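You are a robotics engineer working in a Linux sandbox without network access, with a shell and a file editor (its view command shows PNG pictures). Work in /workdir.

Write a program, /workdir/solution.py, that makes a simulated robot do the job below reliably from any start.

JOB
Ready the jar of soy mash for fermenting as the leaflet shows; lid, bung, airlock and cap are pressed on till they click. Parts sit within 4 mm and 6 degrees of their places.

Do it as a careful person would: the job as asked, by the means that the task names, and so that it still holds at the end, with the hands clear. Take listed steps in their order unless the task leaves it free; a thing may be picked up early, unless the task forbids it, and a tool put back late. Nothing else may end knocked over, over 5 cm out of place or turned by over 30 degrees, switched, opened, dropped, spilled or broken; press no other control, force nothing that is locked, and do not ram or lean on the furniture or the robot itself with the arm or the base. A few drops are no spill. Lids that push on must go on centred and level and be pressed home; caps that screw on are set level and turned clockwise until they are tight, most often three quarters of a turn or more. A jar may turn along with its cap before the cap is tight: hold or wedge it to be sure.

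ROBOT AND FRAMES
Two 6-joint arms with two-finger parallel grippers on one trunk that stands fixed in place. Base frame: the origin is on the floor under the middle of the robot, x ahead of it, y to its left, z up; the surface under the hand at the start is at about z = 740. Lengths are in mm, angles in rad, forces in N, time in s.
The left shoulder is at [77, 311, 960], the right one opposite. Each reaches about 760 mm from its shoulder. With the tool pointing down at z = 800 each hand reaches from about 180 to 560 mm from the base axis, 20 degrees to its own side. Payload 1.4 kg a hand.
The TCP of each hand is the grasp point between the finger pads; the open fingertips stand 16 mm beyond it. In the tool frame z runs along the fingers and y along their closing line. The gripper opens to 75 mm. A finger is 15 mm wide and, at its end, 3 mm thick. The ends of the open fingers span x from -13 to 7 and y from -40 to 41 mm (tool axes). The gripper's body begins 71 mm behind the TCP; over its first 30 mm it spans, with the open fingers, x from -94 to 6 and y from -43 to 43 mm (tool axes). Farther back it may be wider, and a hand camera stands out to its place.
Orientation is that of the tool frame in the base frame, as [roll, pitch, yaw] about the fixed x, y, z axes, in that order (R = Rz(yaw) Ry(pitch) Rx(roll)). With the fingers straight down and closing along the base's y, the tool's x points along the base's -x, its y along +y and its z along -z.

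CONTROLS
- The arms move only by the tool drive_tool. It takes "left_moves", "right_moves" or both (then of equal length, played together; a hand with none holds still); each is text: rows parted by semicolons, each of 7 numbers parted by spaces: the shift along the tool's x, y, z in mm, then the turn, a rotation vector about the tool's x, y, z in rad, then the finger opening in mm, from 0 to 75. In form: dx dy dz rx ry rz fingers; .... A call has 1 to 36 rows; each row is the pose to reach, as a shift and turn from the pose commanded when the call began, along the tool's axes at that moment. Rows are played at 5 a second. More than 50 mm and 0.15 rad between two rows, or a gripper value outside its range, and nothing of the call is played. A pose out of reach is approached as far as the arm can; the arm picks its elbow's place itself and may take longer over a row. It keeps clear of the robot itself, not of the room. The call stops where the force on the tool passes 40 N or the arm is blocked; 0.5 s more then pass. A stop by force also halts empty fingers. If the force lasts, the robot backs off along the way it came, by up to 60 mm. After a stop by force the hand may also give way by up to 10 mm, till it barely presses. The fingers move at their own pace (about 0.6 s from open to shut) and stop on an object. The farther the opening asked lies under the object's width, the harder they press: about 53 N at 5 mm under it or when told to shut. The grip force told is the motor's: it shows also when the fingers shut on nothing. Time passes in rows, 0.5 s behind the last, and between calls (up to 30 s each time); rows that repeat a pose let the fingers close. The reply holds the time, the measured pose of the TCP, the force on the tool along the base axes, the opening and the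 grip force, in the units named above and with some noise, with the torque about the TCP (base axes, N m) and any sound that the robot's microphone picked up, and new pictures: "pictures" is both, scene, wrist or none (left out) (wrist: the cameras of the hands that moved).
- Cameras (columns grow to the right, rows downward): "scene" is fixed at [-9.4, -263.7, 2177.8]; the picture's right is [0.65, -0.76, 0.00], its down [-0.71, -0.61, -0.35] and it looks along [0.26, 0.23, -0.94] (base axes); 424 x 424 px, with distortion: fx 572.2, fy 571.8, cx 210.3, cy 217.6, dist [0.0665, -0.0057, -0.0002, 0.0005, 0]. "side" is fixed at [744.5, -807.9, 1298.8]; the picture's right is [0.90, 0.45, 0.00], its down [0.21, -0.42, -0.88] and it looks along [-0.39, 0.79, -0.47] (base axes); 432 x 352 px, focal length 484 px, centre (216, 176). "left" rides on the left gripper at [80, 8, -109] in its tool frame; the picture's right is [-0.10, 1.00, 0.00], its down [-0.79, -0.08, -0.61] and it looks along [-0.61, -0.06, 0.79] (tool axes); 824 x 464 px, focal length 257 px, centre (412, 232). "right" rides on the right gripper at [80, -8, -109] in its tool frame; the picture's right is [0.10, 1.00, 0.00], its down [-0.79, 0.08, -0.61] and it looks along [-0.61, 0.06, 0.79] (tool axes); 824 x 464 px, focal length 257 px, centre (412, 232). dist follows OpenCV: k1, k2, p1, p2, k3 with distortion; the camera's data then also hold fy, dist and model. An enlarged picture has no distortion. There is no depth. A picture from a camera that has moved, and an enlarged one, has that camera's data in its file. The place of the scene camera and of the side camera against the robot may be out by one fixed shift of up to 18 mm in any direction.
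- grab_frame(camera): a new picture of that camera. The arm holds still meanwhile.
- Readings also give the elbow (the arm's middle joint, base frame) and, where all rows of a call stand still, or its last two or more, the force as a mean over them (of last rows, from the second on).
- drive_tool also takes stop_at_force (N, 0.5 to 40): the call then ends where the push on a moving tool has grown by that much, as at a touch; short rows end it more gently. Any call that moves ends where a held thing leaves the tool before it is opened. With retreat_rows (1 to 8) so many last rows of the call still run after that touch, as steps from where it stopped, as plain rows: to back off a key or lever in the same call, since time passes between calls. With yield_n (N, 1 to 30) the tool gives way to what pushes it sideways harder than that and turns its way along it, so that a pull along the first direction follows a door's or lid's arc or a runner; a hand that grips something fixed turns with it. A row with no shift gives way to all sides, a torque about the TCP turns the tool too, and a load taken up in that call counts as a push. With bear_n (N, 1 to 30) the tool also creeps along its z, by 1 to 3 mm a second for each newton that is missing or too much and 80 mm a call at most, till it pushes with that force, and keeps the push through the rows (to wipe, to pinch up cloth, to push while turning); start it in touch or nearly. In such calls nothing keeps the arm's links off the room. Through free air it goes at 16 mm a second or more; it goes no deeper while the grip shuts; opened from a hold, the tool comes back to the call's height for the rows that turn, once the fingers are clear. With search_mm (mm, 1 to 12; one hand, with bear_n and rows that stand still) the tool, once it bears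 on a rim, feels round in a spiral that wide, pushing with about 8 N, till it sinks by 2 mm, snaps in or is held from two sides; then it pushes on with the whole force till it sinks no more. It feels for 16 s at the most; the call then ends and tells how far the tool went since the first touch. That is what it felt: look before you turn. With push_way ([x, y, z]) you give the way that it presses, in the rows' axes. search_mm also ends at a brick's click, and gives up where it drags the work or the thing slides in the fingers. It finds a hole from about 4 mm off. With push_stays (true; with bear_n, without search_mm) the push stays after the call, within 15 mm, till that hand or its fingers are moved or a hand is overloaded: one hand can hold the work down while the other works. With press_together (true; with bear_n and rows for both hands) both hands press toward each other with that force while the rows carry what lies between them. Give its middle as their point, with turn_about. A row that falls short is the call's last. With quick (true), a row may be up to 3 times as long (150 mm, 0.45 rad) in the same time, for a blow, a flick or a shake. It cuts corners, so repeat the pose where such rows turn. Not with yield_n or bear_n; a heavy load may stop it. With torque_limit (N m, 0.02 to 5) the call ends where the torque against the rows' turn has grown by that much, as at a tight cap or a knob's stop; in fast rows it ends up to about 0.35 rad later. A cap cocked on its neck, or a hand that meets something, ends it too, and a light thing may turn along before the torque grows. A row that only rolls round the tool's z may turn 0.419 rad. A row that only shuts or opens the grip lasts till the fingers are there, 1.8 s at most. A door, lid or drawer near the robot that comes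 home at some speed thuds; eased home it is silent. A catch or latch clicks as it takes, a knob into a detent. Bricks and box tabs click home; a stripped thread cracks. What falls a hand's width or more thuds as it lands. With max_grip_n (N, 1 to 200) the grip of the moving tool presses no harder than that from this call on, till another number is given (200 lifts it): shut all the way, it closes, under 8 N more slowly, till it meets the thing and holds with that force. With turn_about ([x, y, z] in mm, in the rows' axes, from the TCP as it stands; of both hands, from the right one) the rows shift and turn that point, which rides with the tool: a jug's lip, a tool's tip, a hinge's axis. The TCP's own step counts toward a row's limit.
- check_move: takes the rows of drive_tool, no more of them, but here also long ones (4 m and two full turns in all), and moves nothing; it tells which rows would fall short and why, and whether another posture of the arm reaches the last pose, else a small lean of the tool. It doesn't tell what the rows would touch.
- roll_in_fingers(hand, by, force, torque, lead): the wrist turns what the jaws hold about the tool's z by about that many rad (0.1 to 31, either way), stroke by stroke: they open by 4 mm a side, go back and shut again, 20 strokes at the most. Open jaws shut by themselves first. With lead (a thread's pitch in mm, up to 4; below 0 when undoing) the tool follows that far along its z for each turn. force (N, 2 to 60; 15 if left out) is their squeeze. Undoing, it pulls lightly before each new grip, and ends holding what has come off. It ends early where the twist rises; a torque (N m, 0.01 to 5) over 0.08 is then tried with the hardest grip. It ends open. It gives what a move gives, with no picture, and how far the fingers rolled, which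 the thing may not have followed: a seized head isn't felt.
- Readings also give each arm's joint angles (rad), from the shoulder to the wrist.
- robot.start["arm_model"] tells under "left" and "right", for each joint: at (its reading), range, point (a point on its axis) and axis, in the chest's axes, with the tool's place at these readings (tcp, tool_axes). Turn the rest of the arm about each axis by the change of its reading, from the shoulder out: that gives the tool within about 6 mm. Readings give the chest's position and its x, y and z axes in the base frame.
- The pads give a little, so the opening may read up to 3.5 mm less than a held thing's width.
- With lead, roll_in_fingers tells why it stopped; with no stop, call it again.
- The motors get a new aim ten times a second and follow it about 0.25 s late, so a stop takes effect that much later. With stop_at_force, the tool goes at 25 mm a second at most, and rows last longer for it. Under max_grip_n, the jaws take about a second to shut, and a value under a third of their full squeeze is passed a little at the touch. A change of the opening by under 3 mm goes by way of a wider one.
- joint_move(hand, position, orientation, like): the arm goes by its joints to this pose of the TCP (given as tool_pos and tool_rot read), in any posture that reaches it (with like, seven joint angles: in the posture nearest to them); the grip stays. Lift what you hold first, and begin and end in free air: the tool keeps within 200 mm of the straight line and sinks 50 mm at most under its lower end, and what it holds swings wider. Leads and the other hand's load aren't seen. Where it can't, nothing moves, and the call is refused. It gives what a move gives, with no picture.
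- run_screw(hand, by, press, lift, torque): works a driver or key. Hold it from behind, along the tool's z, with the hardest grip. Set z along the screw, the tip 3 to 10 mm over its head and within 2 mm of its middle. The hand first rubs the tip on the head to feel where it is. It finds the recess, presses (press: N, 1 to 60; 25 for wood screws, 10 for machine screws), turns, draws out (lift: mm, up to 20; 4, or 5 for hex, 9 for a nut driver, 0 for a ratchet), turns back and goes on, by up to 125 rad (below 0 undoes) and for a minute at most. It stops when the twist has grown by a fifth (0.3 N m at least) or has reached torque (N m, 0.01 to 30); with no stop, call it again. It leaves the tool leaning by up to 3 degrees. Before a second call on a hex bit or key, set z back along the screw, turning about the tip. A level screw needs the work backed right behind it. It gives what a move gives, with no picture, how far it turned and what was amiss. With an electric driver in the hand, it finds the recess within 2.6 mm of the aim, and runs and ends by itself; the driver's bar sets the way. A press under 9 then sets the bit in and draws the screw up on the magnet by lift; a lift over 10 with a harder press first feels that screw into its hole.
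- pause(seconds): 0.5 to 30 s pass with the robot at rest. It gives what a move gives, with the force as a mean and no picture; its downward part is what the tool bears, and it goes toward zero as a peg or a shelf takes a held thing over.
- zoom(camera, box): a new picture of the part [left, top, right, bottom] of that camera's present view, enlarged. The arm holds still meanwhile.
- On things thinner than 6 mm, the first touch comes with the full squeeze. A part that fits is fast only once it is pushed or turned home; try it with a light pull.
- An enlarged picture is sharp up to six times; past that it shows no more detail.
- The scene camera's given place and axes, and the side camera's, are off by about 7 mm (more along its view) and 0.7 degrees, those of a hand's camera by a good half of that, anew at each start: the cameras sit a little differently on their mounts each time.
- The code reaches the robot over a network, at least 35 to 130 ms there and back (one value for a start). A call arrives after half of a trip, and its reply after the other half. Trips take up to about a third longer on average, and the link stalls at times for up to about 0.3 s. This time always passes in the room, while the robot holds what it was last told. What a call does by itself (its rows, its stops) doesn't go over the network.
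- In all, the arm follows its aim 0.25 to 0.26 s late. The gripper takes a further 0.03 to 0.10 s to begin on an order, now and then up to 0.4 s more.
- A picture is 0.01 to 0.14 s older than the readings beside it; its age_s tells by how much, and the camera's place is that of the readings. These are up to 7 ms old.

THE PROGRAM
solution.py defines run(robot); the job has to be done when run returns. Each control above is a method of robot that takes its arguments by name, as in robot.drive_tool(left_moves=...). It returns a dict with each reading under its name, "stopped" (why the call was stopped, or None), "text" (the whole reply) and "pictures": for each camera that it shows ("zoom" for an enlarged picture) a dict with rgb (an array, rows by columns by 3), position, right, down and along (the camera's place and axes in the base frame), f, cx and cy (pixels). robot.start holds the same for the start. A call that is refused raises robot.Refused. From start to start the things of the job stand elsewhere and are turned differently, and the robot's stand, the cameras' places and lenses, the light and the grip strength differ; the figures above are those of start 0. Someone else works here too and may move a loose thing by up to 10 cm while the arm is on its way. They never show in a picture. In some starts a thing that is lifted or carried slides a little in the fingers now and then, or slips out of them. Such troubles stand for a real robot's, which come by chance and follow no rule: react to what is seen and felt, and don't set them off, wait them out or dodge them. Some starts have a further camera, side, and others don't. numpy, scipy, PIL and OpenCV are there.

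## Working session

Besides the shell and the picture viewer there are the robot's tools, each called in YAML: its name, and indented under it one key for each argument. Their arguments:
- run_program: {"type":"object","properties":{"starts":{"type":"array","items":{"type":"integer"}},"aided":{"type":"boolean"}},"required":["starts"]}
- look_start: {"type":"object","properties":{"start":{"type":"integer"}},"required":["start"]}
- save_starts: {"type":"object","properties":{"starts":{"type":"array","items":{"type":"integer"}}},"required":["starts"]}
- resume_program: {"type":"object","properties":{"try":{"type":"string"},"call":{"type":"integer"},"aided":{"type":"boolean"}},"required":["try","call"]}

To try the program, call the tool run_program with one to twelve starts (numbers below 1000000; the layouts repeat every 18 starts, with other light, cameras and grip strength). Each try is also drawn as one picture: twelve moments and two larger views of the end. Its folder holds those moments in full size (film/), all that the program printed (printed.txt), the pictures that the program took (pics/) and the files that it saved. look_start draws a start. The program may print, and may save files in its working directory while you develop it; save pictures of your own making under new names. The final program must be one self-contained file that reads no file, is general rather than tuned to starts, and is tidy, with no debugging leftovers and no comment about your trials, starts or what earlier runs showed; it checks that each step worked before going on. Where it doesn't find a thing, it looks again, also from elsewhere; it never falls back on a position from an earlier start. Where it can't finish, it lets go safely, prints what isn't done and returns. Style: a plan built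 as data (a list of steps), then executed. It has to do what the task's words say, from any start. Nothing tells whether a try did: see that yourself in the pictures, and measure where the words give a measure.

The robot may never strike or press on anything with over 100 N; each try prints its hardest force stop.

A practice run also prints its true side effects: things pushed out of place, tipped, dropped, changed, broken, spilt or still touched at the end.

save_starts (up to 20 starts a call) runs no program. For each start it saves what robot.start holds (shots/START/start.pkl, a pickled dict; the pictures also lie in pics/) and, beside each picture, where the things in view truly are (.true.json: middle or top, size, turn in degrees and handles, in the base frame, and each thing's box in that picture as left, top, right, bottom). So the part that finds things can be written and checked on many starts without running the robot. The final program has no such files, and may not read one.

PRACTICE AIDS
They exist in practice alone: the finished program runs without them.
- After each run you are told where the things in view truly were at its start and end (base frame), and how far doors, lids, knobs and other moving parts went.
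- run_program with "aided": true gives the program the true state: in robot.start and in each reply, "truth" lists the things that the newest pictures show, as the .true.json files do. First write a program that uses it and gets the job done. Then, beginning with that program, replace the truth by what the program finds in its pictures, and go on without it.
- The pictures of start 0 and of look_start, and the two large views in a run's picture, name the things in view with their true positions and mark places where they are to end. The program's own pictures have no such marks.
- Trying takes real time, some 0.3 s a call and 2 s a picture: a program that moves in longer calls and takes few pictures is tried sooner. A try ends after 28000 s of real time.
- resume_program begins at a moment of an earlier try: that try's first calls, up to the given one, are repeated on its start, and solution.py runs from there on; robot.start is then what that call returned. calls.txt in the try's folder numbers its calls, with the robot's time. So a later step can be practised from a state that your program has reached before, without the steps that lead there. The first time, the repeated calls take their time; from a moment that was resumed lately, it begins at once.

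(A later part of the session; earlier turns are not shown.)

```bash
cd /workdir && cat src/20_vision.py; cat hooks.py; cat build.py; cat tr.sh sh.py dev_solution.py
```

```text
# ---------------------------------------------------------------------------------- shapes and pictures

class Shape:
    """A body of revolution, given by closed outlines of (radius, height), each counter-clockwise."""

    CELL, AROUND = 0.25, 30

    def __init__(self, *outlines):
        self.outlines = [np.array(outline, float) for outline in outlines]
        self.corners = np.vstack(self.outlines)
        self.radius, self.height = self.corners.max(0)
        self.middle = (self.corners[:, 1].min() + self.height) / 2
        self.size = np.hypot(self.radius, self.height - self.middle)
        empty = np.ones((np.array([self.height + 2 * self.AROUND, self.radius + self.AROUND]) / self.CELL).astype(int), np.uint8)
        for outline in self.outlines:
            cv2.fillPoly(empty, [np.round((outline + [0, self.AROUND]) / self.CELL * 16).astype(np.int32)], 0, shift=4)
        outside, inside = (cv2.distanceTransform(mask, cv2.DIST_L2, 5) for mask in (empty, 1 - empty))
        self.distances = (outside - inside + 1 - empty) * self.CELL
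        rows, columns = np.nonzero(1 - empty)
        chosen = np.searchsorted(np.cumsum(columns), np.linspace(0.01, 0.99, 70) * columns.sum())
        self.filling = (columns[chosen, None] * self.CELL * heading(np.arange(70) * 2.4)
                        + (rows[chosen, None] * self.CELL - self.AROUND) * UP)
        self.skin = np.vstack([radius * heading(np.arange(16) * np.pi / 8) + height * UP for radius, height in self.corners])

    def distance(self, points):
        """How far points in the body's frame lie outside it."""
        radius, height = np.hypot(points[..., 0], points[..., 1]), points[..., 2]
        column = np.minimum(radius / self.CELL + 0.5, self.distances.shape[1] - 1)
        row = np.clip((height + self.AROUND) / self.CELL + 0.5, 0, self.distances.shape[0] - 1)
        at_least = np.maximum(radius - self.radius, abs(height - self.height / 2) - self.height / 2)
        return np.maximum(self.distances[row.astype(int), column.astype(int)], at_least)

    def lowest(self, pose):
        """The body's lowest point."""
        downhill = unit(pose.axis[2] * pose.axis - UP)
        points = pose.position + self.corners @ np.array([downhill, pose.axis])
        return points[points[:, 2].argmin()]

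    def hides(self, eye, points):
        """Which points this body hides from an eye; all in the body's frame."""
        way, to_middle = unit(eye - points), self.middle * UP - points
        nearest = (to_middle * way).sum(1)
        near = (length(to_middle - way * nearest[:, None]) < self.size) & (nearest > -self.size)
        first = np.maximum(nearest[near] - self.size, 0.8)
        along = first[:, None] + (nearest[near] + self.size - first)[:, None] * np.linspace(0, 1, 70) ** 1.6
        near[near] = (self.distance(points[near, None] + way[near, None] * along[..., None]) < -0.1).any(1)
        return near

    def edges(self, eye, spacing):
        """Points on the edges that an eye sees, their directions, and whether they are contours or mere creases."""
        eye_radius, eye_angle = np.hypot(eye[0], eye[1]), np.arctan2(eye[1], eye[0])
        found = []
        for outline in self.outlines:
            sides = np.roll(outline, -1, 0) - outline
            normals = unit(sides[:, ::-1] * [1, -1])
            for i, (radius, height) in enumerate(outline):
                if radius == 0:
                    continue
                angle = np.linspace(0, 2 * np.pi, max(16, int(2 * np.pi * radius / spacing)), endpoint=False)
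                to_eye = np.c_[eye_radius * np.cos(angle - eye_angle) - radius, np.full_like(angle, eye[2] - height)]
                before, after = to_eye @ normals[i - 1] > 0, to_eye @ normals[i] > 0
                cos, sin, zero = np.cos(angle), np.sin(angle), 0 * angle
                circle = np.c_[radius * cos, radius * sin, height + zero, -sin, cos, zero, before ^ after]
                found.append(circle[before | after])
                if normals[i, 0] < 0.2 or length(sides[i]) < 1.9:
                    continue
                grazing = (radius - normals[i, 1] / normals[i, 0] * (eye[2] - height)) / max(eye_radius, 1e-6)
                if abs(grazing) < 0.98:
                    count = max(1, int(length(sides[i]) / spacing))
                    line = outline[i] + (np.arange(count)[:, None] + 0.5) / count * sides[i]
                    for angle in eye_angle + np.arccos(grazing) * np.array([1, -1]):
                        plane = np.array([heading(angle), UP])
                        found.append(np.c_[line @ plane, np.tile(unit(sides[i]) @ plane, (count, 1)), np.ones(count)])
        found = np.vstack(found)
        found = found[~self.hides(eye, found[:, :3])]
        return found[:, :3], found[:, 3:6], found[:, 6] > 0


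class Box:
    """A block about its frame's origin."""

    def __init__(self, *sides):
        self.half = np.array(sides) / 2
        self.size = length(self.half)

    def distance(self, points):
        beyond = abs(points) - self.half
        return length(np.maximum(beyond, 0)) + np.minimum(beyond.max(-1), 0)


class Cloud:
    """A body known by points on it that lie some 20 mm apart."""

    def __init__(self, points):
        self.tree = cKDTree(points)

    def distance(self, points):
        return self.tree.query(points, distance_upper_bound=100)[0].clip(max=100) - 10


class Fingers:
    """The two fingers at some opening, as wedges in the tool's frame."""

    FACES = np.array([[1, 0, 0], [0, 0, 1], [0, 0, -1], [-1, 0, 1.1], [0, -1, 0], [0, 1, 0.3]])

    def __init__(self, opening):
        self.opening = opening

    def section(self, side, back):
        """The four corners of one finger's cross-section, so far back from its tip."""
        return np.array([[x, side * (self.opening / 2 + y), 16 - back]
                         for x in (6, -2 - 0.95 * back) for y in (0, 3 + 0.27 * back)])

    def hides(self, eye, points):
        """Which points lie behind a finger, or close enough to it to be confused with its edge."""
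        bounds = np.array([7.5, 17.5, 80, 21.5, 1 - self.opening / 2, 9.3 + self.opening / 2])
        hidden = np.zeros(len(points), bool)
        for mirror in ([1, 1, 1], [1, -1, 1]):
            faces = self.FACES * mirror
            rate = (points - eye) @ faces.T
            share = (bounds - faces @ eye) / np.where(rate == 0, 1e-9, rate)
            hidden |= np.where(rate < 0, share, 0).max(1) < np.where(rate >= 0, share, 1).min(1).clip(max=1)
        return hidden


class View:
    """A picture with its camera's best known pose, and the (body, pose) pairs that may hide things in it."""

    def __init__(self, picture, rig, posture=None):
        self.rgb = np.asarray(picture["rgb"])
        self.size = np.array(self.rgb.shape[1::-1])
        self.focal = picture["f"]
        self.centre = np.array([picture["cx"], picture["cy"]]) - 0.5
        self.rig, self.posture = rig, posture
        self.values, self.spread = np.zeros(6), rig.UNSTEADINESS
        self.pose = rig.camera(posture)[0]
        self.screens = []

    def project(self, points):
        local = self.pose.inward(points)
        depth = np.maximum(local[..., 2], 1e-3)
        return local[..., :2] / depth[..., None] * self.focal + self.centre, depth

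    def ray(self, pixels):
        """The directions of pixels, scaled to a depth of one."""
        flat = (np.asarray(pixels) - self.centre) / self.focal
        return np.concatenate([flat, np.ones_like(flat[..., :1])], -1) @ self.pose.rotation.T

    def at_height(self, pixels, height):
        ray = self.ray(pixels)
        return self.pose.position + ray * ((height - self.pose.position[2]) / ray[..., 2])[..., None]

    def grain(self, point):
        """The size of a pixel at a point."""
        return max(self.project(point)[1], 30) / self.focal

    def sample(self, pixels):
        grid = pixels.reshape(len(pixels), -1, 2).astype(np.float32)
        colours = cv2.remap(self.rgb, grid, None, cv2.INTER_LINEAR, borderMode=cv2.BORDER_REPLICATE)
        return colours.reshape(pixels.shape[:-1] + (3,)).astype(np.float32)

    def shows(self, points):
        pixels, depth = self.project(points)
        shown = (pixels > 3).all(1) & (pixels < self.size - 4).all(1) & (depth > 20)
        for body, pose in self.screens:
            shown[shown] = ~body.hides(pose.inward(self.pose.position), pose.inward(points[shown]))
        return shown

    def edges(self, shape, pose, spacing):
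        """A body's edges in this picture: their points, pixels, normals and weights."""
        step = max(spacing * self.grain(pose.at(shape.middle)), shape.radius / 25)
        points, tangents, contour = shape.edges(pose.inward(self.pose.position), step)
        points = pose.outward(points)
        shown = self.shows(points)
        points, tangents = points[shown], tangents[shown] @ pose.rotation.T
        pixels, depth = self.project(points)
        along = self.project(points + 0.1 * tangents)[0] - pixels
        weights = np.minimum(length(along) * depth / (0.1 * self.focal), 1) * np.where(contour[shown], 1, 0.3)
        return points, pixels, unit(along)[:, ::-1] * [-1, 1], weights

    def nearest_edges(self, pixels, normals, reach):
        """How far along each normal the picture's most likely edge lies, and how clear that is (0 to 1)."""
        pace = max(0.5, reach / 12)
        across = np.arange(-int(reach / pace) - 4, int(reach / pace) + 5) * pace
        along = np.linspace(-1, 1, 5)[:, None] * max(2, reach / 4) * (normals[:, None, ::-1] * [1, -1])
        profiles = self.sample((pixels[:, None] + across[:, None] * normals[:, None])[:, :, None] + along[:, None])
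        blur = max(0.9 / pace, 1.0)
        contrast = length(gaussian_filter1d(profiles.mean(2), blur, axis=1, order=1)) * blur * 2.5
        left, peak, right = contrast[:, :-2], contrast[:, 1:-1], contrast[:, 2:]
        offsets = across[1:-1] + pace * np.clip(0.5 * (left - right) / np.minimum(left - 2 * peak + right, -1e-6), -0.5, 0.5)
        clarity = ((peak >= left) & (peak > right) & (abs(offsets) <= reach)) * peak ** 2 / (peak ** 2 + 20 ** 2)
        best = np.arange(len(pixels)), np.argmax(clarity * np.sqrt(peak) * np.exp(-1.4 * (offsets / reach) ** 2), 1)
        return offsets[best], clarity[best]


@dataclass
class Match:
    """A body's pose as one picture shows it, its covariance (shift, turn), and the share of its edges that agree."""

    pose: Pose
    covariance: np.ndarray
    quality: float


NO_MATCH = Match(Pose(np.zeros(3)), np.eye(6), 0.0)


def misfit(pose, other):
    """The shift and the swing of the axis that lead from one pose of a part to another."""
    return np.r_[other.position - pose.position, swing(pose.axis, other.axis)]


def fit_edges(view, shape, start, depth, tilt):
    """Refines a body's pose until its edges lie on those of the picture; it starts right to about a depth and a tilt."""
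    pose, grain = start, view.grain(start.at(shape.middle))
    prior = np.diag(np.r_[[20.0] * 3, [tilt] * 3] ** -2)
    prior[:3, :3] += np.outer(*[unit(start.at(shape.middle) - view.pose.position) / depth] * 2)
    widest = np.clip(0.05 * shape.size / grain + 1 / grain, 4, 20)
    for reach in (*np.geomspace(widest, 2.5, 5), 2.5):
        points, pixels, normals, weights = view.edges(shape, pose, 3)
        if weights.sum() < 8:
            return NO_MATCH
        offsets, clarity = view.nearest_edges(pixels, normals, reach)
        middle = pose.at(shape.middle)
        slant = (normals * (pixels - view.centre)).sum(1) / view.focal
        gradient = (np.c_[normals, -slant] * (view.focal / view.project(points)[1])[:, None]) @ view.pose.rotation.T
        jacobian = np.c_[gradient, np.cross(points - middle, gradient)]
        pull, step = np.r_[start.at(shape.middle) - middle, swing(pose.axis, start.axis)], np.zeros(6)
        for scale in np.array([2, 1.4, 1, 1]) * reach / 3:
            trust = weights * clarity / (1 + ((offsets - jacobian @ step) / scale) ** 2) ** 2
            trust *= min(1, 15 / max(trust.sum(), 1e-6)) / (reach / 6) ** 2
            normal = jacobian.T @ (jacobian * trust[:, None])
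            step = np.linalg.solve(normal + prior, jacobian.T @ (trust * offsets) + prior @ pull)
        axis = turn(step[3:]) @ pose.axis
        pose = Pose.along(middle + step[:3] - shape.middle * axis, axis)
    agree = (abs(offsets - jacobian @ step) < 1.1) * np.minimum(clarity / 0.15, 1)
    to_foot = np.block([[np.eye(3), skew(shape.middle * axis)], [np.zeros((3, 3)), np.eye(3)]])
    covariance = to_foot @ np.linalg.inv(normal + np.diag(np.r_[[50.0] * 3, [1.0] * 3] ** -2)) @ to_foot.T
    mistaken_size = (middle - view.pose.position) * (0.008 + (0.4 * grain + 0.05) / shape.radius)
    covariance[:3, :3] += np.outer(mistaken_size, mistaken_size)
    return Match(pose, covariance, weights @ agree / (weights.sum() + 3))


def slide_outlines(view, shape, poses, radius, likeness=None):
    """Slides each pose's outline over the picture, up to a radius; gives (score, best place) for each.

    A likeness map, if given, tells for each pixel how well its colour suits the body.
    """
    middle = poses[0].at(shape.middle)
    grain = view.grain(middle)
    shrink = min(1.0, 45 * grain / max(shape.size, 22))
    room = int(radius / grain * shrink) + 1
    half = int(2.2 * shape.size / grain * shrink) + room + 2
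    corner = view.project(middle)[0] * shrink - half
    smooth = cv2.GaussianBlur(view.rgb, (0, 0), 0.45 / shrink) if shrink < 0.8 else view.rgb

    def cut(picture):
        return cv2.warpAffine(picture, np.c_[np.eye(2) * shrink, -corner], (2 * half + 1,) * 2, borderMode=cv2.BORDER_REPLICATE)

    def windows(pixels):
        cells = np.clip(np.round(pixels * shrink - corner).astype(int) - room, 0, 2 * (half - room))
        return [np.s_[y:y + 2 * room + 1, x:x + 2 * room + 1] for x, y in cells]

    patch = cv2.GaussianBlur(cut(smooth).astype(np.float32), (0, 0), 0.9)
    suits = None if likeness is None else cut(likeness)
    dx, dy = cv2.Sobel(patch, -1, 1, 0) / 8, cv2.Sobel(patch, -1, 0, 1) / 8
    xx, yy, xy = (dx * dx).sum(2), (dy * dy).sum(2), (dx * dy).sum(2)
    cosines, sines = (cv2.GaussianBlur(part / (xx + yy + 4 ** 2), (0, 0), 0.8) for part in (xx - yy, 2 * xy))
    results = []
    for pose in poses:
        _, pixels, normals, weights = view.edges(shape, pose, 2.5 / shrink)
        score = np.zeros((2 * room + 1,) * 2, np.float32)
        for window, (nx, ny), weight in zip(windows(pixels), normals.tolist(), weights.tolist()):
            score += weight * (nx * nx - ny * ny) * cosines[window] + weight * 2 * nx * ny * sines[window]
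        if suits is not None:
            score *= np.mean([suits[window] for window in windows(view.project(pose.outward(shape.filling))[0])], 0)
        shift = np.array(np.unravel_index(score.argmax(), score.shape)[::-1]) - room
        pixel, depth = view.project(pose.at(shape.middle))
        place = view.pose.position + view.ray(pixel + shift / shrink) * depth
        results.append((score.max() / (weights.sum() + 8), pose.moved(place - pose.at(shape.middle))))
    return results


def leanings(shape, pose, angle, count=8):
    """A pose leant by an angle toward all sides, about the body's middle."""
    axes = [pose.rotation @ (heading(side) * np.sin(angle) + UP * np.cos(angle))
            for side in np.linspace(0, 2 * np.pi, count, endpoint=False)]
    return [Pose.along(pose.at(shape.middle) - shape.middle * axis, axis) for axis in axes]


def find_shape(view, shape, guess, radius, depth, tilt):
    """Looks for a body within a radius of a guess whose depth and tilt have these standard deviations."""
    outward = guess.at(shape.middle) - view.pose.position
    depths = int(min(2.5 * depth / length(outward), 0.16) / 0.04)
    poses = [guess]
    for ring in range(1, min(int(tilt / (3.5 * DEGREE)), 3) + 1):
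        poses += leanings(shape, guess, ring * 8 * DEGREE, 6 * ring)
    poses = [pose.moved(outward * 0.04 * k) for pose in poses for k in sorted(range(-depths, depths + 1), key=abs)]
    ranked = sorted(slide_outlines(view, shape, poses, radius), key=lambda result: -result[0])
    starts = [pose for _, pose in ranked[:3]] + [guess] * (len(poses) > 1)
    matches = [fit_edges(view, shape, pose, max(depth, 2), max(tilt, 1.5 * DEGREE)) for pose in starts]
    return max(matches, key=lambda match: match.quality)


def find_fingertips(view, tool, opening):
    """By how much the camera must shift to see the fingertips where the picture has them, or None."""
    shade = np.log(view.rgb.mean(2, dtype=np.float32) + 20)
    normal, moment = np.zeros((3, 3)), np.zeros(3)
    for side in (1, -1):
        corners = tool.outward(np.vstack([Fingers(opening).section(side, back) for back in (0, 9, 20)]))
        pixels, tip = view.project(corners)[0], corners[:2].mean(0)
        rim = int(1.2 / view.grain(tip)) + 1
        low, high = (pixels[:8].min(0) - rim).astype(int), (pixels[:8].max(0) + rim).astype(int)
        inside = np.zeros((high - low)[::-1], np.uint8)
        cv2.fillConvexPoly(inside, np.round(cv2.convexHull((pixels - low).astype(np.float32)) * 16).astype(np.int32), 1, shift=4)
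        disc = cv2.getStructuringElement(cv2.MORPH_ELLIPSE, (2 * rim + 1,) * 2)
        within, around = inside - cv2.erode(inside, disc), cv2.dilate(inside, disc) - inside
        contrast = cv2.matchTemplate(shade, (around / around.sum() - within / within.sum()).astype(np.float32), cv2.TM_CCORR)
        rows, columns = np.indices(contrast.shape)
        contrast[np.hypot(columns - low[0], rows - low[1]) * view.grain(tip) > 12] = 0
        _, best, _, place = cv2.minMaxLoc(contrast)
        if best < 0.3:
            return None
        ray = unit(view.ray(view.project(tip)[0] + place - low))
        across = np.eye(3) - np.outer(ray, ray)
        normal, moment = normal + across, moment + across @ (tip - view.pose.position)
    shift = np.linalg.solve(normal, moment)
    return shift if length(shift) < 20 else None
"""dev harness: tracing, overlays, checkpoints"""
import os,sys,pickle,time,traceback,re,functools
os.environ['OMP_NUM_THREADS']='1'
import numpy as np,cv2
import main
from main import *
from ld import draw,TH,rough
np.set_printoptions(precision=1,suppress=True,linewidth=200)
cv2.setNumThreads(1)
class S: calls=0;truth={};t=0;pic=0;f=None;bench=None;views=[];t0=time.time()
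def say(*a):
    if S.f is None: S.f=open('trace.txt','w')
    print('[%d %.0f]'%(S.calls,S.t),*a,file=S.f,flush=True)
class Tap:
    def __init__(s,robot,start=None): s._r=robot;s.start=start or robot.start;s.Refused=robot.Refused;s.note(robot.start)
    def note(s,r):
        S.t=r.get('time_s',S.t)
        if r.get('truth'): S.truth=r['truth']
    def __getattr__(s,n):
        f=getattr(s._r,n)
        def g(**k):
            try: r=f(**k)
            except s.Refused as e: say('REFUSED',n,e);raise
            S.calls+=1;s.note(r);S.last=r
            ex=[l for l in r['text'].split('\n') if l.strip() and not re.match(r'\s*(time_s|left_|right_|chest|\(|picture|zoom)',l)]
            if r['stopped'] or (ex and n!='zoom' and any(w in r['text'] for w in('sound','click','thud','heard','short'))): say('CALL',n,r['stopped'],[e for e in ex if 'joints allow' not in e])
            return r
        return g
NAME={v:k for k,v in TH.items()};NAME[WEIGHTS[1]]='stoneware weight'
def truth_err(thing,pose):
    T=[t for t in S.truth if t['name']==NAME.get(thing)]
    if not T: return ''
    c=lambda t:(rough(t).at(thing.shape.height/2) if thing is JAR else np.array(t['centre']))
    t=min(T,key=lambda t:length(c(t)-pose.at(thing.shape.height/2)))
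    return 'vsTruth %s tilt %.1f/%.1f'%(pose.at(thing.shape.height/2)-c(t),pose.tilt/DEGREE,t['tilt'])
def wrap(owner,name,after=None,before=None):
    f=getattr(owner,name)
    @functools.wraps(f)
    def g(*a,**k):
        if before: before(*a,**k)
        r=f(*a,**k)
        if after: after(r,*a,**k)
        return r
    setattr(owner,name,g)
FITS=[]
wrap(main,'find_shape',lambda m,view,shape,guess,radius,*a,**k:FITS.append((view,shape,guess,m,radius,a,list(view.screens))))
def after_look(found,bench,arm,wanted=(),*a,**k):
    if not FITS: say('look',arm.side,'nothing');return
    v=FITS[0][0];img=v.rgb.copy();S.pic+=1;nm={t.shape:t for t in bench.marks};out=[]
    for view,shape,guess,m,radius,tilt,scr in FITS:
        view.screens=scr;t=nm.get(shape) if shape not in(WEIGHTS[0].shape,WEIGHTS[1].shape) else [w for w in WEIGHTS if w.shape is shape][0]
        if t is None: continue
        if t in found: draw(view,[(shape,bench.marks[t].pose)],img,sp=7)
        elif t in wanted: draw(view,[(shape,guess)],img,col=(0,0,255),sp=7)
        out.append('%s%s q%.2f'%('' if t in found else '!',t.name[-7:],m.quality)+(' d%s'%(bench.marks[t].pose.position-guess.position) if t in wanted else ''))
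    cv2.imwrite('L%03d.jpg'%S.pic,cv2.cvtColor(img[::-1,::-1],cv2.COLOR_RGB2BGR),[1,88])
    pickle.dump([dict(pic=dict(rgb=cv2.imencode('.png',v.rgb)[1],f=v.focal,c=v.centre),pose=v.pose)]+[dict(name=nm[sh].name if sh in nm else '',guess=g,match=m,radius=r,tilt=tl,screens=[(nm[b].name if b in nm else b if isinstance(b,Fingers) else 'PALM' if b is PALM else 'CAM',p) for b,p in scr]) for _,sh,g,m,r,tl,scr in FITS],open('L%03d.pkl'%S.pic,'wb'))
    say('look L%03d'%S.pic,arm.side[0],'; '.join(out));FITS.clear()
    for t in wanted:
        if t in found and S.last.get('truth') and arm.side==S.worker: say('      ',t.name[-7:],truth_err(t,bench.marks[t].pose))
S.worker=''
wrap(Bench,'look',after_look,lambda *a,**k:FITS.clear())
def desc(t): z=t.axis;return '%s az%.0f p%.0f'%(t.position.round(),np.arctan2(z[1],z[0])/DEGREE,np.arccos(np.clip(-z[2],-1,1))/DEGREE)
def after_plan(T,bench,step,*a,**k): S.worker=T.arm.side;say('plan',step.part.name,T.arm.side,'final' if T.final else 'STAGE','c%.1f h%.0f ph%.0f'%(T.cost,T.hold.site.height,T.hold.pitch/DEGREE),desc(T.pick),'->',desc(T.place))
wrap(main,'plan_transfer',after_plan)
wrap(Arm,'set_fingers',lambda r,arm,o,**k:say('fingers %.0f -> %.1f'%(o,arm.width),'tool',arm.tool.position,'F',arm.force))
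def before_press(arm,force): S.z=arm.tool.position
wrap(Arm,'press',lambda r,arm,f:say('press',f,'moved',arm.tool.position-S.z,'F',arm.force,'clicks',arm.clicks),before_press)
def before_settle(*a,**k): S.c0=S.calls
KF=[]
def before_kick(arm,step): S.kj=arm.joints.copy();S.kk=arm.kicks.copy()
def after_kick(r,arm,step):
    if not KF: KF.append(open('kicks.txt','w'))
    print(S.calls,arm.side[0],arm.load.name[-6:].strip() if arm.load else '-',*(step*1e3).round(1),'|',*((arm.joints-S.kj)*1e3).round(1),'|',*(S.kk[(step>0).astype(int),np.arange(6)]*1e3).round(1),file=KF[0],flush=True)
wrap(Arm,'kick',after_kick,before_kick)
wrap(Arm,'comes_loose',lambda r,arm:say('comes_loose',r,arm.tool.position-S.z),lambda arm:before_press(arm,0))
wrap(Arm,'settle',lambda r,arm,goal,point=np.zeros(3),*a,**k:say('settle n=%d'%(S.calls-S.c0),(arm.tool*Pose(point)).step_to(goal*Pose(point))*[1,1,1,57,57,57]),before_settle)
def rel(bench,step,h): return misfit(over_base(bench,step,h),bench.pose(step.part))*[1,1,1,57,57,57]
wrap(main,'watch',lambda r,bench,arm,step,*a,**k:say('   held-vs-entry',rel(bench,step,step.entry)[:5]))
wrap(main,'lower',lambda r,bench,arm,step:say('lower',r,'vs seat',rel(bench,step,step.seat)[:5],'F',arm.force))
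wrap(main,'check',lambda r,bench,step:say('CHECK',step.part.name,r,rel(bench,step,step.seat)[:5]))
def after_survey(r,bench):
    v=bench.overview.view;img=v.rgb.copy();v.screens=[];draw(v,[(t.shape,m.pose) for t,m in bench.marks.items()],img);S.pic+=1
    cv2.imwrite('S%03d.jpg'%S.pic,cv2.cvtColor(img,cv2.COLOR_RGB2BGR),[1,85]);pickle.dump(dict(rgb=cv2.imencode('.png',v.rgb)[1],f=v.focal,c=v.centre,pose=v.pose,truth=S.truth,done=len(bench.done)),open('S%03d.pkl'%S.pic,'wb'))
    say('survey S%03d'%S.pic,'missing',[t.name for t in bench.SEARCH_ORDER+[SLEEVE] if t not in bench.marks])
wrap(Bench,'survey',after_survey)
def after_cal(r,bench):
    S.truth=bench.robot.start.get('truth',[])
    for t,m in bench.marks.items():
        if t in NAME: say('   ',t.name[-8:],truth_err(t,m.pose))
wrap(Bench,'calibrate',after_cal)
_init=Setback.__init__
def sb(self,*a): say('SETBACK',*a);Exception.__init__(self,*a)
Setback.__init__=sb
SHARED={id(o):n for n,o in [*vars(main).items(),*[('WEIGHTS[%d]'%i,w) for i,w in enumerate(WEIGHTS)],*[('PLAN[%d]'%i,w) for i,w in enumerate(PLAN)]] if isinstance(o,(Thing,Shape,Step))}
SHARED.update({id(eval(n).shape):n+'.shape' for n in list(SHARED.values()) if isinstance(eval(n),Thing)})
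class P(pickle.Pickler):
    def persistent_id(s,o):
        if isinstance(o,Tap): return 'ROBOT'
        if isinstance(o,np.ndarray) and o.ndim>=2 and o.size>100000: return 'np.zeros((2,2,3))'
        return SHARED.get(id(o))
def checkpoint(bench,step):
    n=len(bench.done);say('=== STEP',n,step.part.name,'real %.0f cpu %.0f'%(time.time()-S.t0,time.process_time()))
    if not os.path.exists('ck%d.pkl'%n):
        with open('ck%d.pkl'%n,'wb') as f: pickle.dump((S.calls,S.pic,bench.robot.start),f);P(f).dump(bench)
    if n>=S.stop: raise KeyboardInterrupt
wrap(main,'fit',before=checkpoint)
def restore(path,robot):
    with open(path,'rb') as f:
        S.calls,S.pic,start=pickle.load(f);ROBOT=Tap(robot,start)
        class U(pickle.Unpickler):
            def persistent_load(s,n): return ROBOT if n=='ROBOT' else eval(n)
        return U(f).load()
def go(robot,resume=None,stop=99):
    S.stop=stop
    try:
        if resume: carry_out(restore(resume,robot))
        else: main.run(Tap(robot))
    except KeyboardInterrupt: pass
    except Exception: say(traceback.format_exc());print(traceback.format_exc()[-300:])
    say('END real %.0f cpu %.0f'%(time.time()-S.t0,time.process_time()))
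import glob
open('/workdir/main.py','w').write('\n\n\n'.join(open(f).read().strip('\n') for f in sorted(glob.glob('/workdir/src/*.py')))+'\n')
#!/bin/bash
# tr.sh run from to [width]
sed -n "/=== STEP $2 /,/=== STEP $3 \|Traceback/p" /workdir/runs/$1/trace.txt | grep -v "vsTruth" | cut -c1-${4:-130}
import sys,glob,cv2,numpy as np
# usage: sh.py scale run:idx,idx ...
sc=float(sys.argv[1]);ims=[]
for a in sys.argv[2:]:
    r,idx=a.split(':')
    for i in idx.split(','):
        im=cv2.imread(glob.glob(f'/workdir/runs/{r}/[LS]{int(i):03d}.jpg')[0])
        if im.shape[1]==824: im=im[:,110:714]
        else: k=464/im.shape[0];im=cv2.resize(im,None,fx=k,fy=k,interpolation=cv2.INTER_AREA)
        im=cv2.resize(im,None,fx=sc,fy=sc,interpolation=cv2.INTER_AREA).copy();cv2.putText(im,r[-3:]+':'+i,(3,14),0,.5,(0,255,255),1);ims.append(im)
cols=min(len(ims),max(1,int(1850/ims[0].shape[1])));h=max(i.shape[0] for i in ims);w=max(i.shape[1] for i in ims)
M=np.zeros((h*((len(ims)+cols-1)//cols),w*cols,3),np.uint8)
for k,i in enumerate(ims): M[h*(k//cols):h*(k//cols)+i.shape[0],w*(k%cols):w*(k%cols)+i.shape[1]]=i
cv2.imwrite('/tmp/a.png',M)
import sys,os
os.environ['OMP_NUM_THREADS']='1'
sys.path.insert(0,'/workdir')
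import hooks
def run(robot): hooks.go(robot)
```

```bash
cd /workdir; cat xp.py; ls runs | tail -20; df -h /workdir | tail -1
```

```text
import hooks
from hooks import *
def setup(robot,ck='025_start129/ck6.pkl',side=1,opening=0):
    B=restore('/workdir/runs/'+ck,robot);arm=B.arms[side]
    for a in B.arms: a.read(robot.start)
    arm.opening=opening;arm.ways[1]=1;arm.anchor();S.p0=arm.tool;return B,arm
def rep(arm,tag):
    r=S.last;print(tag,(S.p0.step_to(arm.tool)*[1,1,1,57,57,57]).round(1).tolist(),r[arm.side+'_wrist_force'],'w',arm.width,r[arm.side+'_finger_force'],[l for l in r['text'].split('\n') if 'heard' in l])
def ramp(arm,forces,n=3):
    j0=arm.joints.copy();push=arm.bearing(arm.true_joints,GRIP_POINT,-1);last=0
    for F in forces:
        try: arm.send([j0+push*f for f in (*np.linspace(last,F,n+1)[1:],F,F)])
        except Setback as e: print(e)
        last=F;rep(arm,'F%g'%F)
def grip_force(arm,n):
    arm.read(arm.robot.drive_tool(**{arm.side+'_moves':';'.join(['0 0 0 0 0 0 %g'%arm.opening]*4)},max_grip_n=n));rep(arm,'grip%g'%n)
def side_ramp(arm,forces,d):
    j0=arm.joints.copy();push=arm.chain.forward(arm.true_joints,GRIP_POINT)[1][:3].T@d/arm.STIFFNESS
    for F in forces:
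        arm.send([j0+push*F]*3);rep(arm,'S%g'%F)
        if 'pop' in S.last['text']: break
    arm.send([j0]*3)
def on_rim(arm,hold,h=16):
    arm.set_fingers(44);tip=np.array([6,0,16.]);top=hold.outward(GRIP_POINT)+h*UP
    goal=hold.moved(top+3*UP-hold.outward(tip))
    arm.glide(goal.moved(10*UP),4);arm.set_fingers(28);arm.glide(goal.moved(2*UP),4);arm.settle(goal.moved(UP),tip);rep(arm,'over');return goal
022_start111
023_start110
023_start111
023_start116
023_start119
024_start0
025_start126
025_start127
025_start128
025_start129
025_start132
025_start134
026_start129
027_start129
028_start129
029_start129
030_start129
031_start129
032_start129
033_start129
/dev/vda        252G  3.4G   78G   5% /
```

```bash
cd /workdir && ./tr.sh 025_start126 3 6 170 | head -70; python3 sh.py 1.3 025_start126:40,42
```

```text
[124 330] === STEP 3 sealing ring real 782 cpu 114
[124 330] plan sealing ring left final c1.9 h12 ph36 [488. 221. 773.] az-4 p32 -> [515.  54. 878.] az-24 p36
[126 347] look L039 l !ng ring q0.08 d[-0.  0. -0.]
[126 347] SETBACK the sealing ring is not where it was
[140 363] survey S040 missing []
[140 363] === STEP 3 sealing ring real 871 cpu 141
[140 363] plan sealing ring right final c2.9 h12 ph36 [458.  72. 761.] az29 p36 -> [ 524. -184.  880.] az12 p36
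[143 398] look L041 r ng ring q0.82 d[-0.5  0.7 -2.1]
[157 423] settle n=12 [-31.  -12.7 -65.9  -5.4   7.5   1.6]
[158 425] fingers 0 -> 16.8 tool [489.8  83.5 826.9] F [-0.8 -1.8  2.5]
[158 425] SETBACK the fingers missed the sealing ring
[160 427] fingers 25 -> 24.6 tool [490.4  83.8 827.5] F [ 1.   1.5 -0.1]
[174 440] survey S042 missing ['sleeve']
[174 440] === STEP 3 sealing ring real 1111 cpu 163
[174 440] plan sealing ring right final c3.2 h12 ph36 [424.  73. 761.] az-9 p37 -> [ 524. -182.  880.] az12 p36
[177 470] look L043 r ng ring q0.84 d[ 0.2 -0.1  0.5]; !lid q0.29
[191 491] settle n=12 [-2.3 -0.3 -5.3  1.5  2.4  0.2]
[192 492] fingers 0 -> 0.0 tool [426.8  74.  767.2] F [2.3 1.1 1.1]
[192 492] SETBACK the fingers missed the sealing ring
[194 495] fingers 8 -> 8.1 tool [426.8  73.8 767.1] F [-0.3  0.6  0. ]
[208 509] survey S044 missing ['sleeve']
[208 509] === STEP 3 sealing ring real 1277 cpu 187
[208 509] plan sealing ring right final c3.2 h12 ph36 [426.  72. 761.] az-7 p36 -> [ 524. -182.  880.] az12 p36
[211 542] look L045 r ng ring q0.83 d[0.1 0.1 0. ]; !lid q0.44
[225 564] settle n=12 [-1.5 -2.9 -5.8  0.5  2.1  0. ]
[226 565] fingers 0 -> 0.0 tool [426.7  74.4 766.6] F [-1.4 -1.8 -0.2]
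[226 565] SETBACK the fingers missed the sealing ring
[228 577] END real 1417 cpu 194
```

View /tmp/a.png

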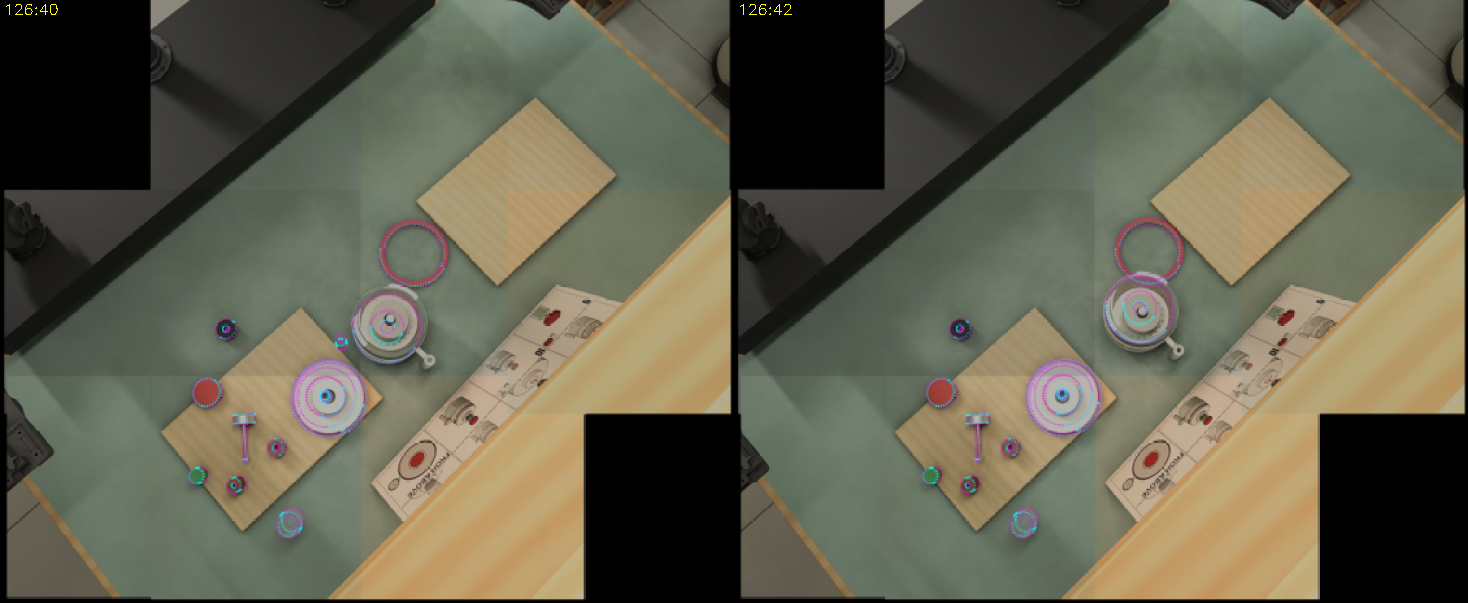

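```bash
cd /workdir && ./tr.sh 025_start128 4 5 150 | grep -v "^.*look" | head -60; echo; ./tr.sh 025_start134 2 3 150 | grep -v "look" | head -40
```

```text
[185 407] === STEP 4 lid real 981 cpu 132
[185 407] plan lid right final c1.6 h25 ph36 [ 526. -147.  783.] az12 p36 -> [507.  61. 882.] az36 p36
[189 422] settle n=0 [ 0.9 -0.1  0.9  0.1 -0.   0.1]
[190 424] fingers 0 -> 48.7 tool [ 524.9 -146.7  782.4] F [ 1.5  0.  -0.5]
[191 426] comes_loose True [ 1.3  0.8 15.8]
[197 451]    held-vs-entry [ 3.1  1.6 23.3 -0.5  0.3]
[201 463] settle n=2 [-0.1 -0.2 -1.5 -0.2 -0.2 -0.1]
[203 463]    held-vs-entry [-2.1 -0.1  3.8  0.   0.2]
[204 468] settle n=1 [-0.   0.  -1.1 -0.1  0.2  0.2]
[206 468]    held-vs-entry [-0.3  0.6  4.2  0.3 -0.2]
[207 472] settle n=1 [-0.1 -0.1 -1.2 -0.2  0.2  0. ]
[209 472]    held-vs-entry [ 0.6 -0.6  4.   0.2 -0.3]
[212 480] settle n=3 [-0.3 -0.2 -0.4  0.   0.4 -0. ]
[214 480]    held-vs-entry [ 1.6 -1.3  3.4  0.  -0.5]
[219 490] settle n=5 [ 0.2 -0.   0.9 -0.7 -0.2 -0.6]
[221 490]    held-vs-entry [-1.8  1.1  1.8  0.5  0.3]
[228 502] settle n=7 [-0.1 -0.1  0.1 -0.1  0.3  0.5]
[230 502]    held-vs-entry [ 1.2 -0.1  3.3  0.3 -0.3]
[230 502] SETBACK the lid does not come into line
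[232 509] fingers 0 -> 48.5 tool [507.   59.9 893.9] F [-1.8 -1.  -1.7]
[233 511] comes_loose True [ 0.7  0.5 14.6]
[248 525] survey S063 missing []
[248 525] === STEP 4 lid real 1340 cpu 189
[252 559]    held-vs-entry [ 2.7  0.4 26.4 -0.2  0.2]
[266 585] settle n=12 [-0.3 -0.1 -1.1 -0.3 -0.3 -0.3]
[268 585]    held-vs-entry [0.2 0.4 6.9 0.6 0.3]
[270 592] lower True vs seat [ 0.4 -0.3  2.4  0.1  0.1] F [1.8 1.2 1.4]
[271 597] press 10 moved [-0.7 -0.4 -0.6] F [-0.8 -1.3  0.6] clicks 0
[272 601] CALL drive_tool None ['heard: snap']
[272 601] press 15 moved [ 0.2  0.3 -1.2] F [-1.  -0.7  0.1] clicks 1
[273 602] fingers 56 -> 56.6 tool [506.2  59.6 881.5] F [-0.1  0.4  0.2]
[276 605] CHECK lid True [ 0.8  0.5 -0.7 -0.2 -0.3]
[276 605] === STEP 5 bung real 1545 cpu 205

[106 232] === STEP 2 second weight real 570 cpu 86
[106 232] plan second weight left final c3.7 h15 ph42 [421. 155. 773.] az-26 p42 -> [ 516. -118.  866.] az-36 p42
[114 256] settle n=3 [ 0.2 -0.5  0.4 -0.1 -0.1 -0.1]
[115 258] fingers 0 -> 52.9 tool [420.6 155.3 772.8] F [-0.1 -0.2 -0.8]
[116 260] comes_loose True [-0.4  0.  16.7]
[122 278]    held-vs-entry [ 0.8 -5.7 21.3  0.8  0.3]
[130 295] settle n=6 [-0.1  0.3  0.4 -0.5  0.3 -0.5]
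[132 295]    held-vs-entry [ 0.7  1.2  1.7  0.4 -0.3]
[140 308] settle n=8 [ 0.3  0.1  0.5 -0.2  0.1  0.2]
[142 308]    held-vs-entry [ 0.2 10.6  3.3  0.  -0.2]
[146 318] settle n=3 [-0.  -0.4  0.8 -0.2 -0.  -0.3]
[148 318]    held-vs-entry [ 0.  -5.4  1.7  0.6 -0. ]
[161 337] settle n=12 [ 0.8  1.1  0.5 -0.6  0.5 -0.4]
[163 337]    held-vs-entry [-0.5 -4.9  1.8  0.8 -0.5]
[171 350] settle n=7 [ 0.1  0.2 -0.1 -0.   0.5 -0.2]
[173 350]    held-vs-entry [-1.9  5.1  2.6 -0.1 -0.5]
[177 359] settle n=3 [-0.1  0.  -1.2  0.2 -0.2 -0.1]
[179 359]    held-vs-entry [ 2.5  5.1  5.1 -0.2  0.1]
[179 359] SETBACK the second weight does not come into line
[180 363] fingers 0 -> 52.9 tool [ 517.  -117.7  881.8] F [-3.3  3.5 -1.2]
[181 365] comes_loose True [ 0.7 -0.5 16.2]
[199 383] survey S045 missing []
[199 383] === STEP 2 second weight real 1010 cpu 138
[204 418]    held-vs-entry [ 0.3  0.3 22.2  0.7  0.4]
[207 428] settle n=1 [ 0.2 -0.1  1.4 -0.4  0.1 -0.4]
[209 428]    held-vs-entry [0.8 0.6 2.3 0.3 0. ]
[210 432] settle n=1 [ 0.4 -0.1  0.5 -0.3 -0.3  0.2]
[212 432]    held-vs-entry [0.  0.3 2.9 0.3 0.1]
[214 440] lower True vs seat [-0.8 -0.7 10.5  0.2  0. ] F [-1.1  2.4 -0.7]
[215 442] fingers 61 -> 60.8 tool [ 515.4 -116.6  859.9] F [0.1 0.  0.2]
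[218 444] CHECK second weight True [ 0.  -0.5  0.4 -0.1  0.3]
[218 444] === STEP 3 sealing ring real 1185 cpu 157
```

```bash
cd /workdir && cat runs/025_start*/trace.txt | grep -o "settle n=[0-9]*" | sort -t= -k2 -n | uniq -c; for s in 126 127 128 129 132 134; do echo $s; grep -E "=== STEP|END" runs/025_start$s/trace.txt | awk '{printf "%s%s:%s ", $1,$5,$(NF-2)} END{print ""}'; done
```

```text
     13 settle n=0
     39 settle n=1
     33 settle n=2
     17 settle n=3
     11 settle n=4
     11 settle n=5
      6 settle n=6
      7 settle n=7
      6 settle n=8
      1 settle n=9
      3 settle n=10
      1 settle n=11
     13 settle n=12
126
[290:178 [581:312 [912:518 [1243:782 [1403:871 [1743:1111 [2083:1277 [2281417:1417 
127
[280:163 [731:349 [1052:537 [1413:707 [1984:992 [2455:1276 [2756:1442 [3207:1620 [4247:2107 [4367:2153 [4487:2192 [4482192:2192 
128
[320:183 [651:319 [992:505 [1543:795 [1854:981 [2484:1340 [2765:1545 [3046:1670 [3757:1932 [4217:2146 [4417:2211 [4597:2272 [4622302:2302 
129
[340:139 [621:265 [892:420 [1173:570 [1414:696 [1755:941 [2376:1242 [2787:1459 [3017:1526 [3607:1742 [3787:1773 [3781773:1773 
132
[300:140 [661:295 [992:484 [1623:782 [1834:928 [2265:1208 [2806:1537 [3107:1674 [3577:1861 [3757:1903 [3937:1944 [3931944:1944 
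134
[330:187 [581:314 [1062:570 [1992:1010 [2183:1185 [2454:1369 [2744:1488 [3185:1715 [3456:1859 [3646:1932 [3812027:2027 
```

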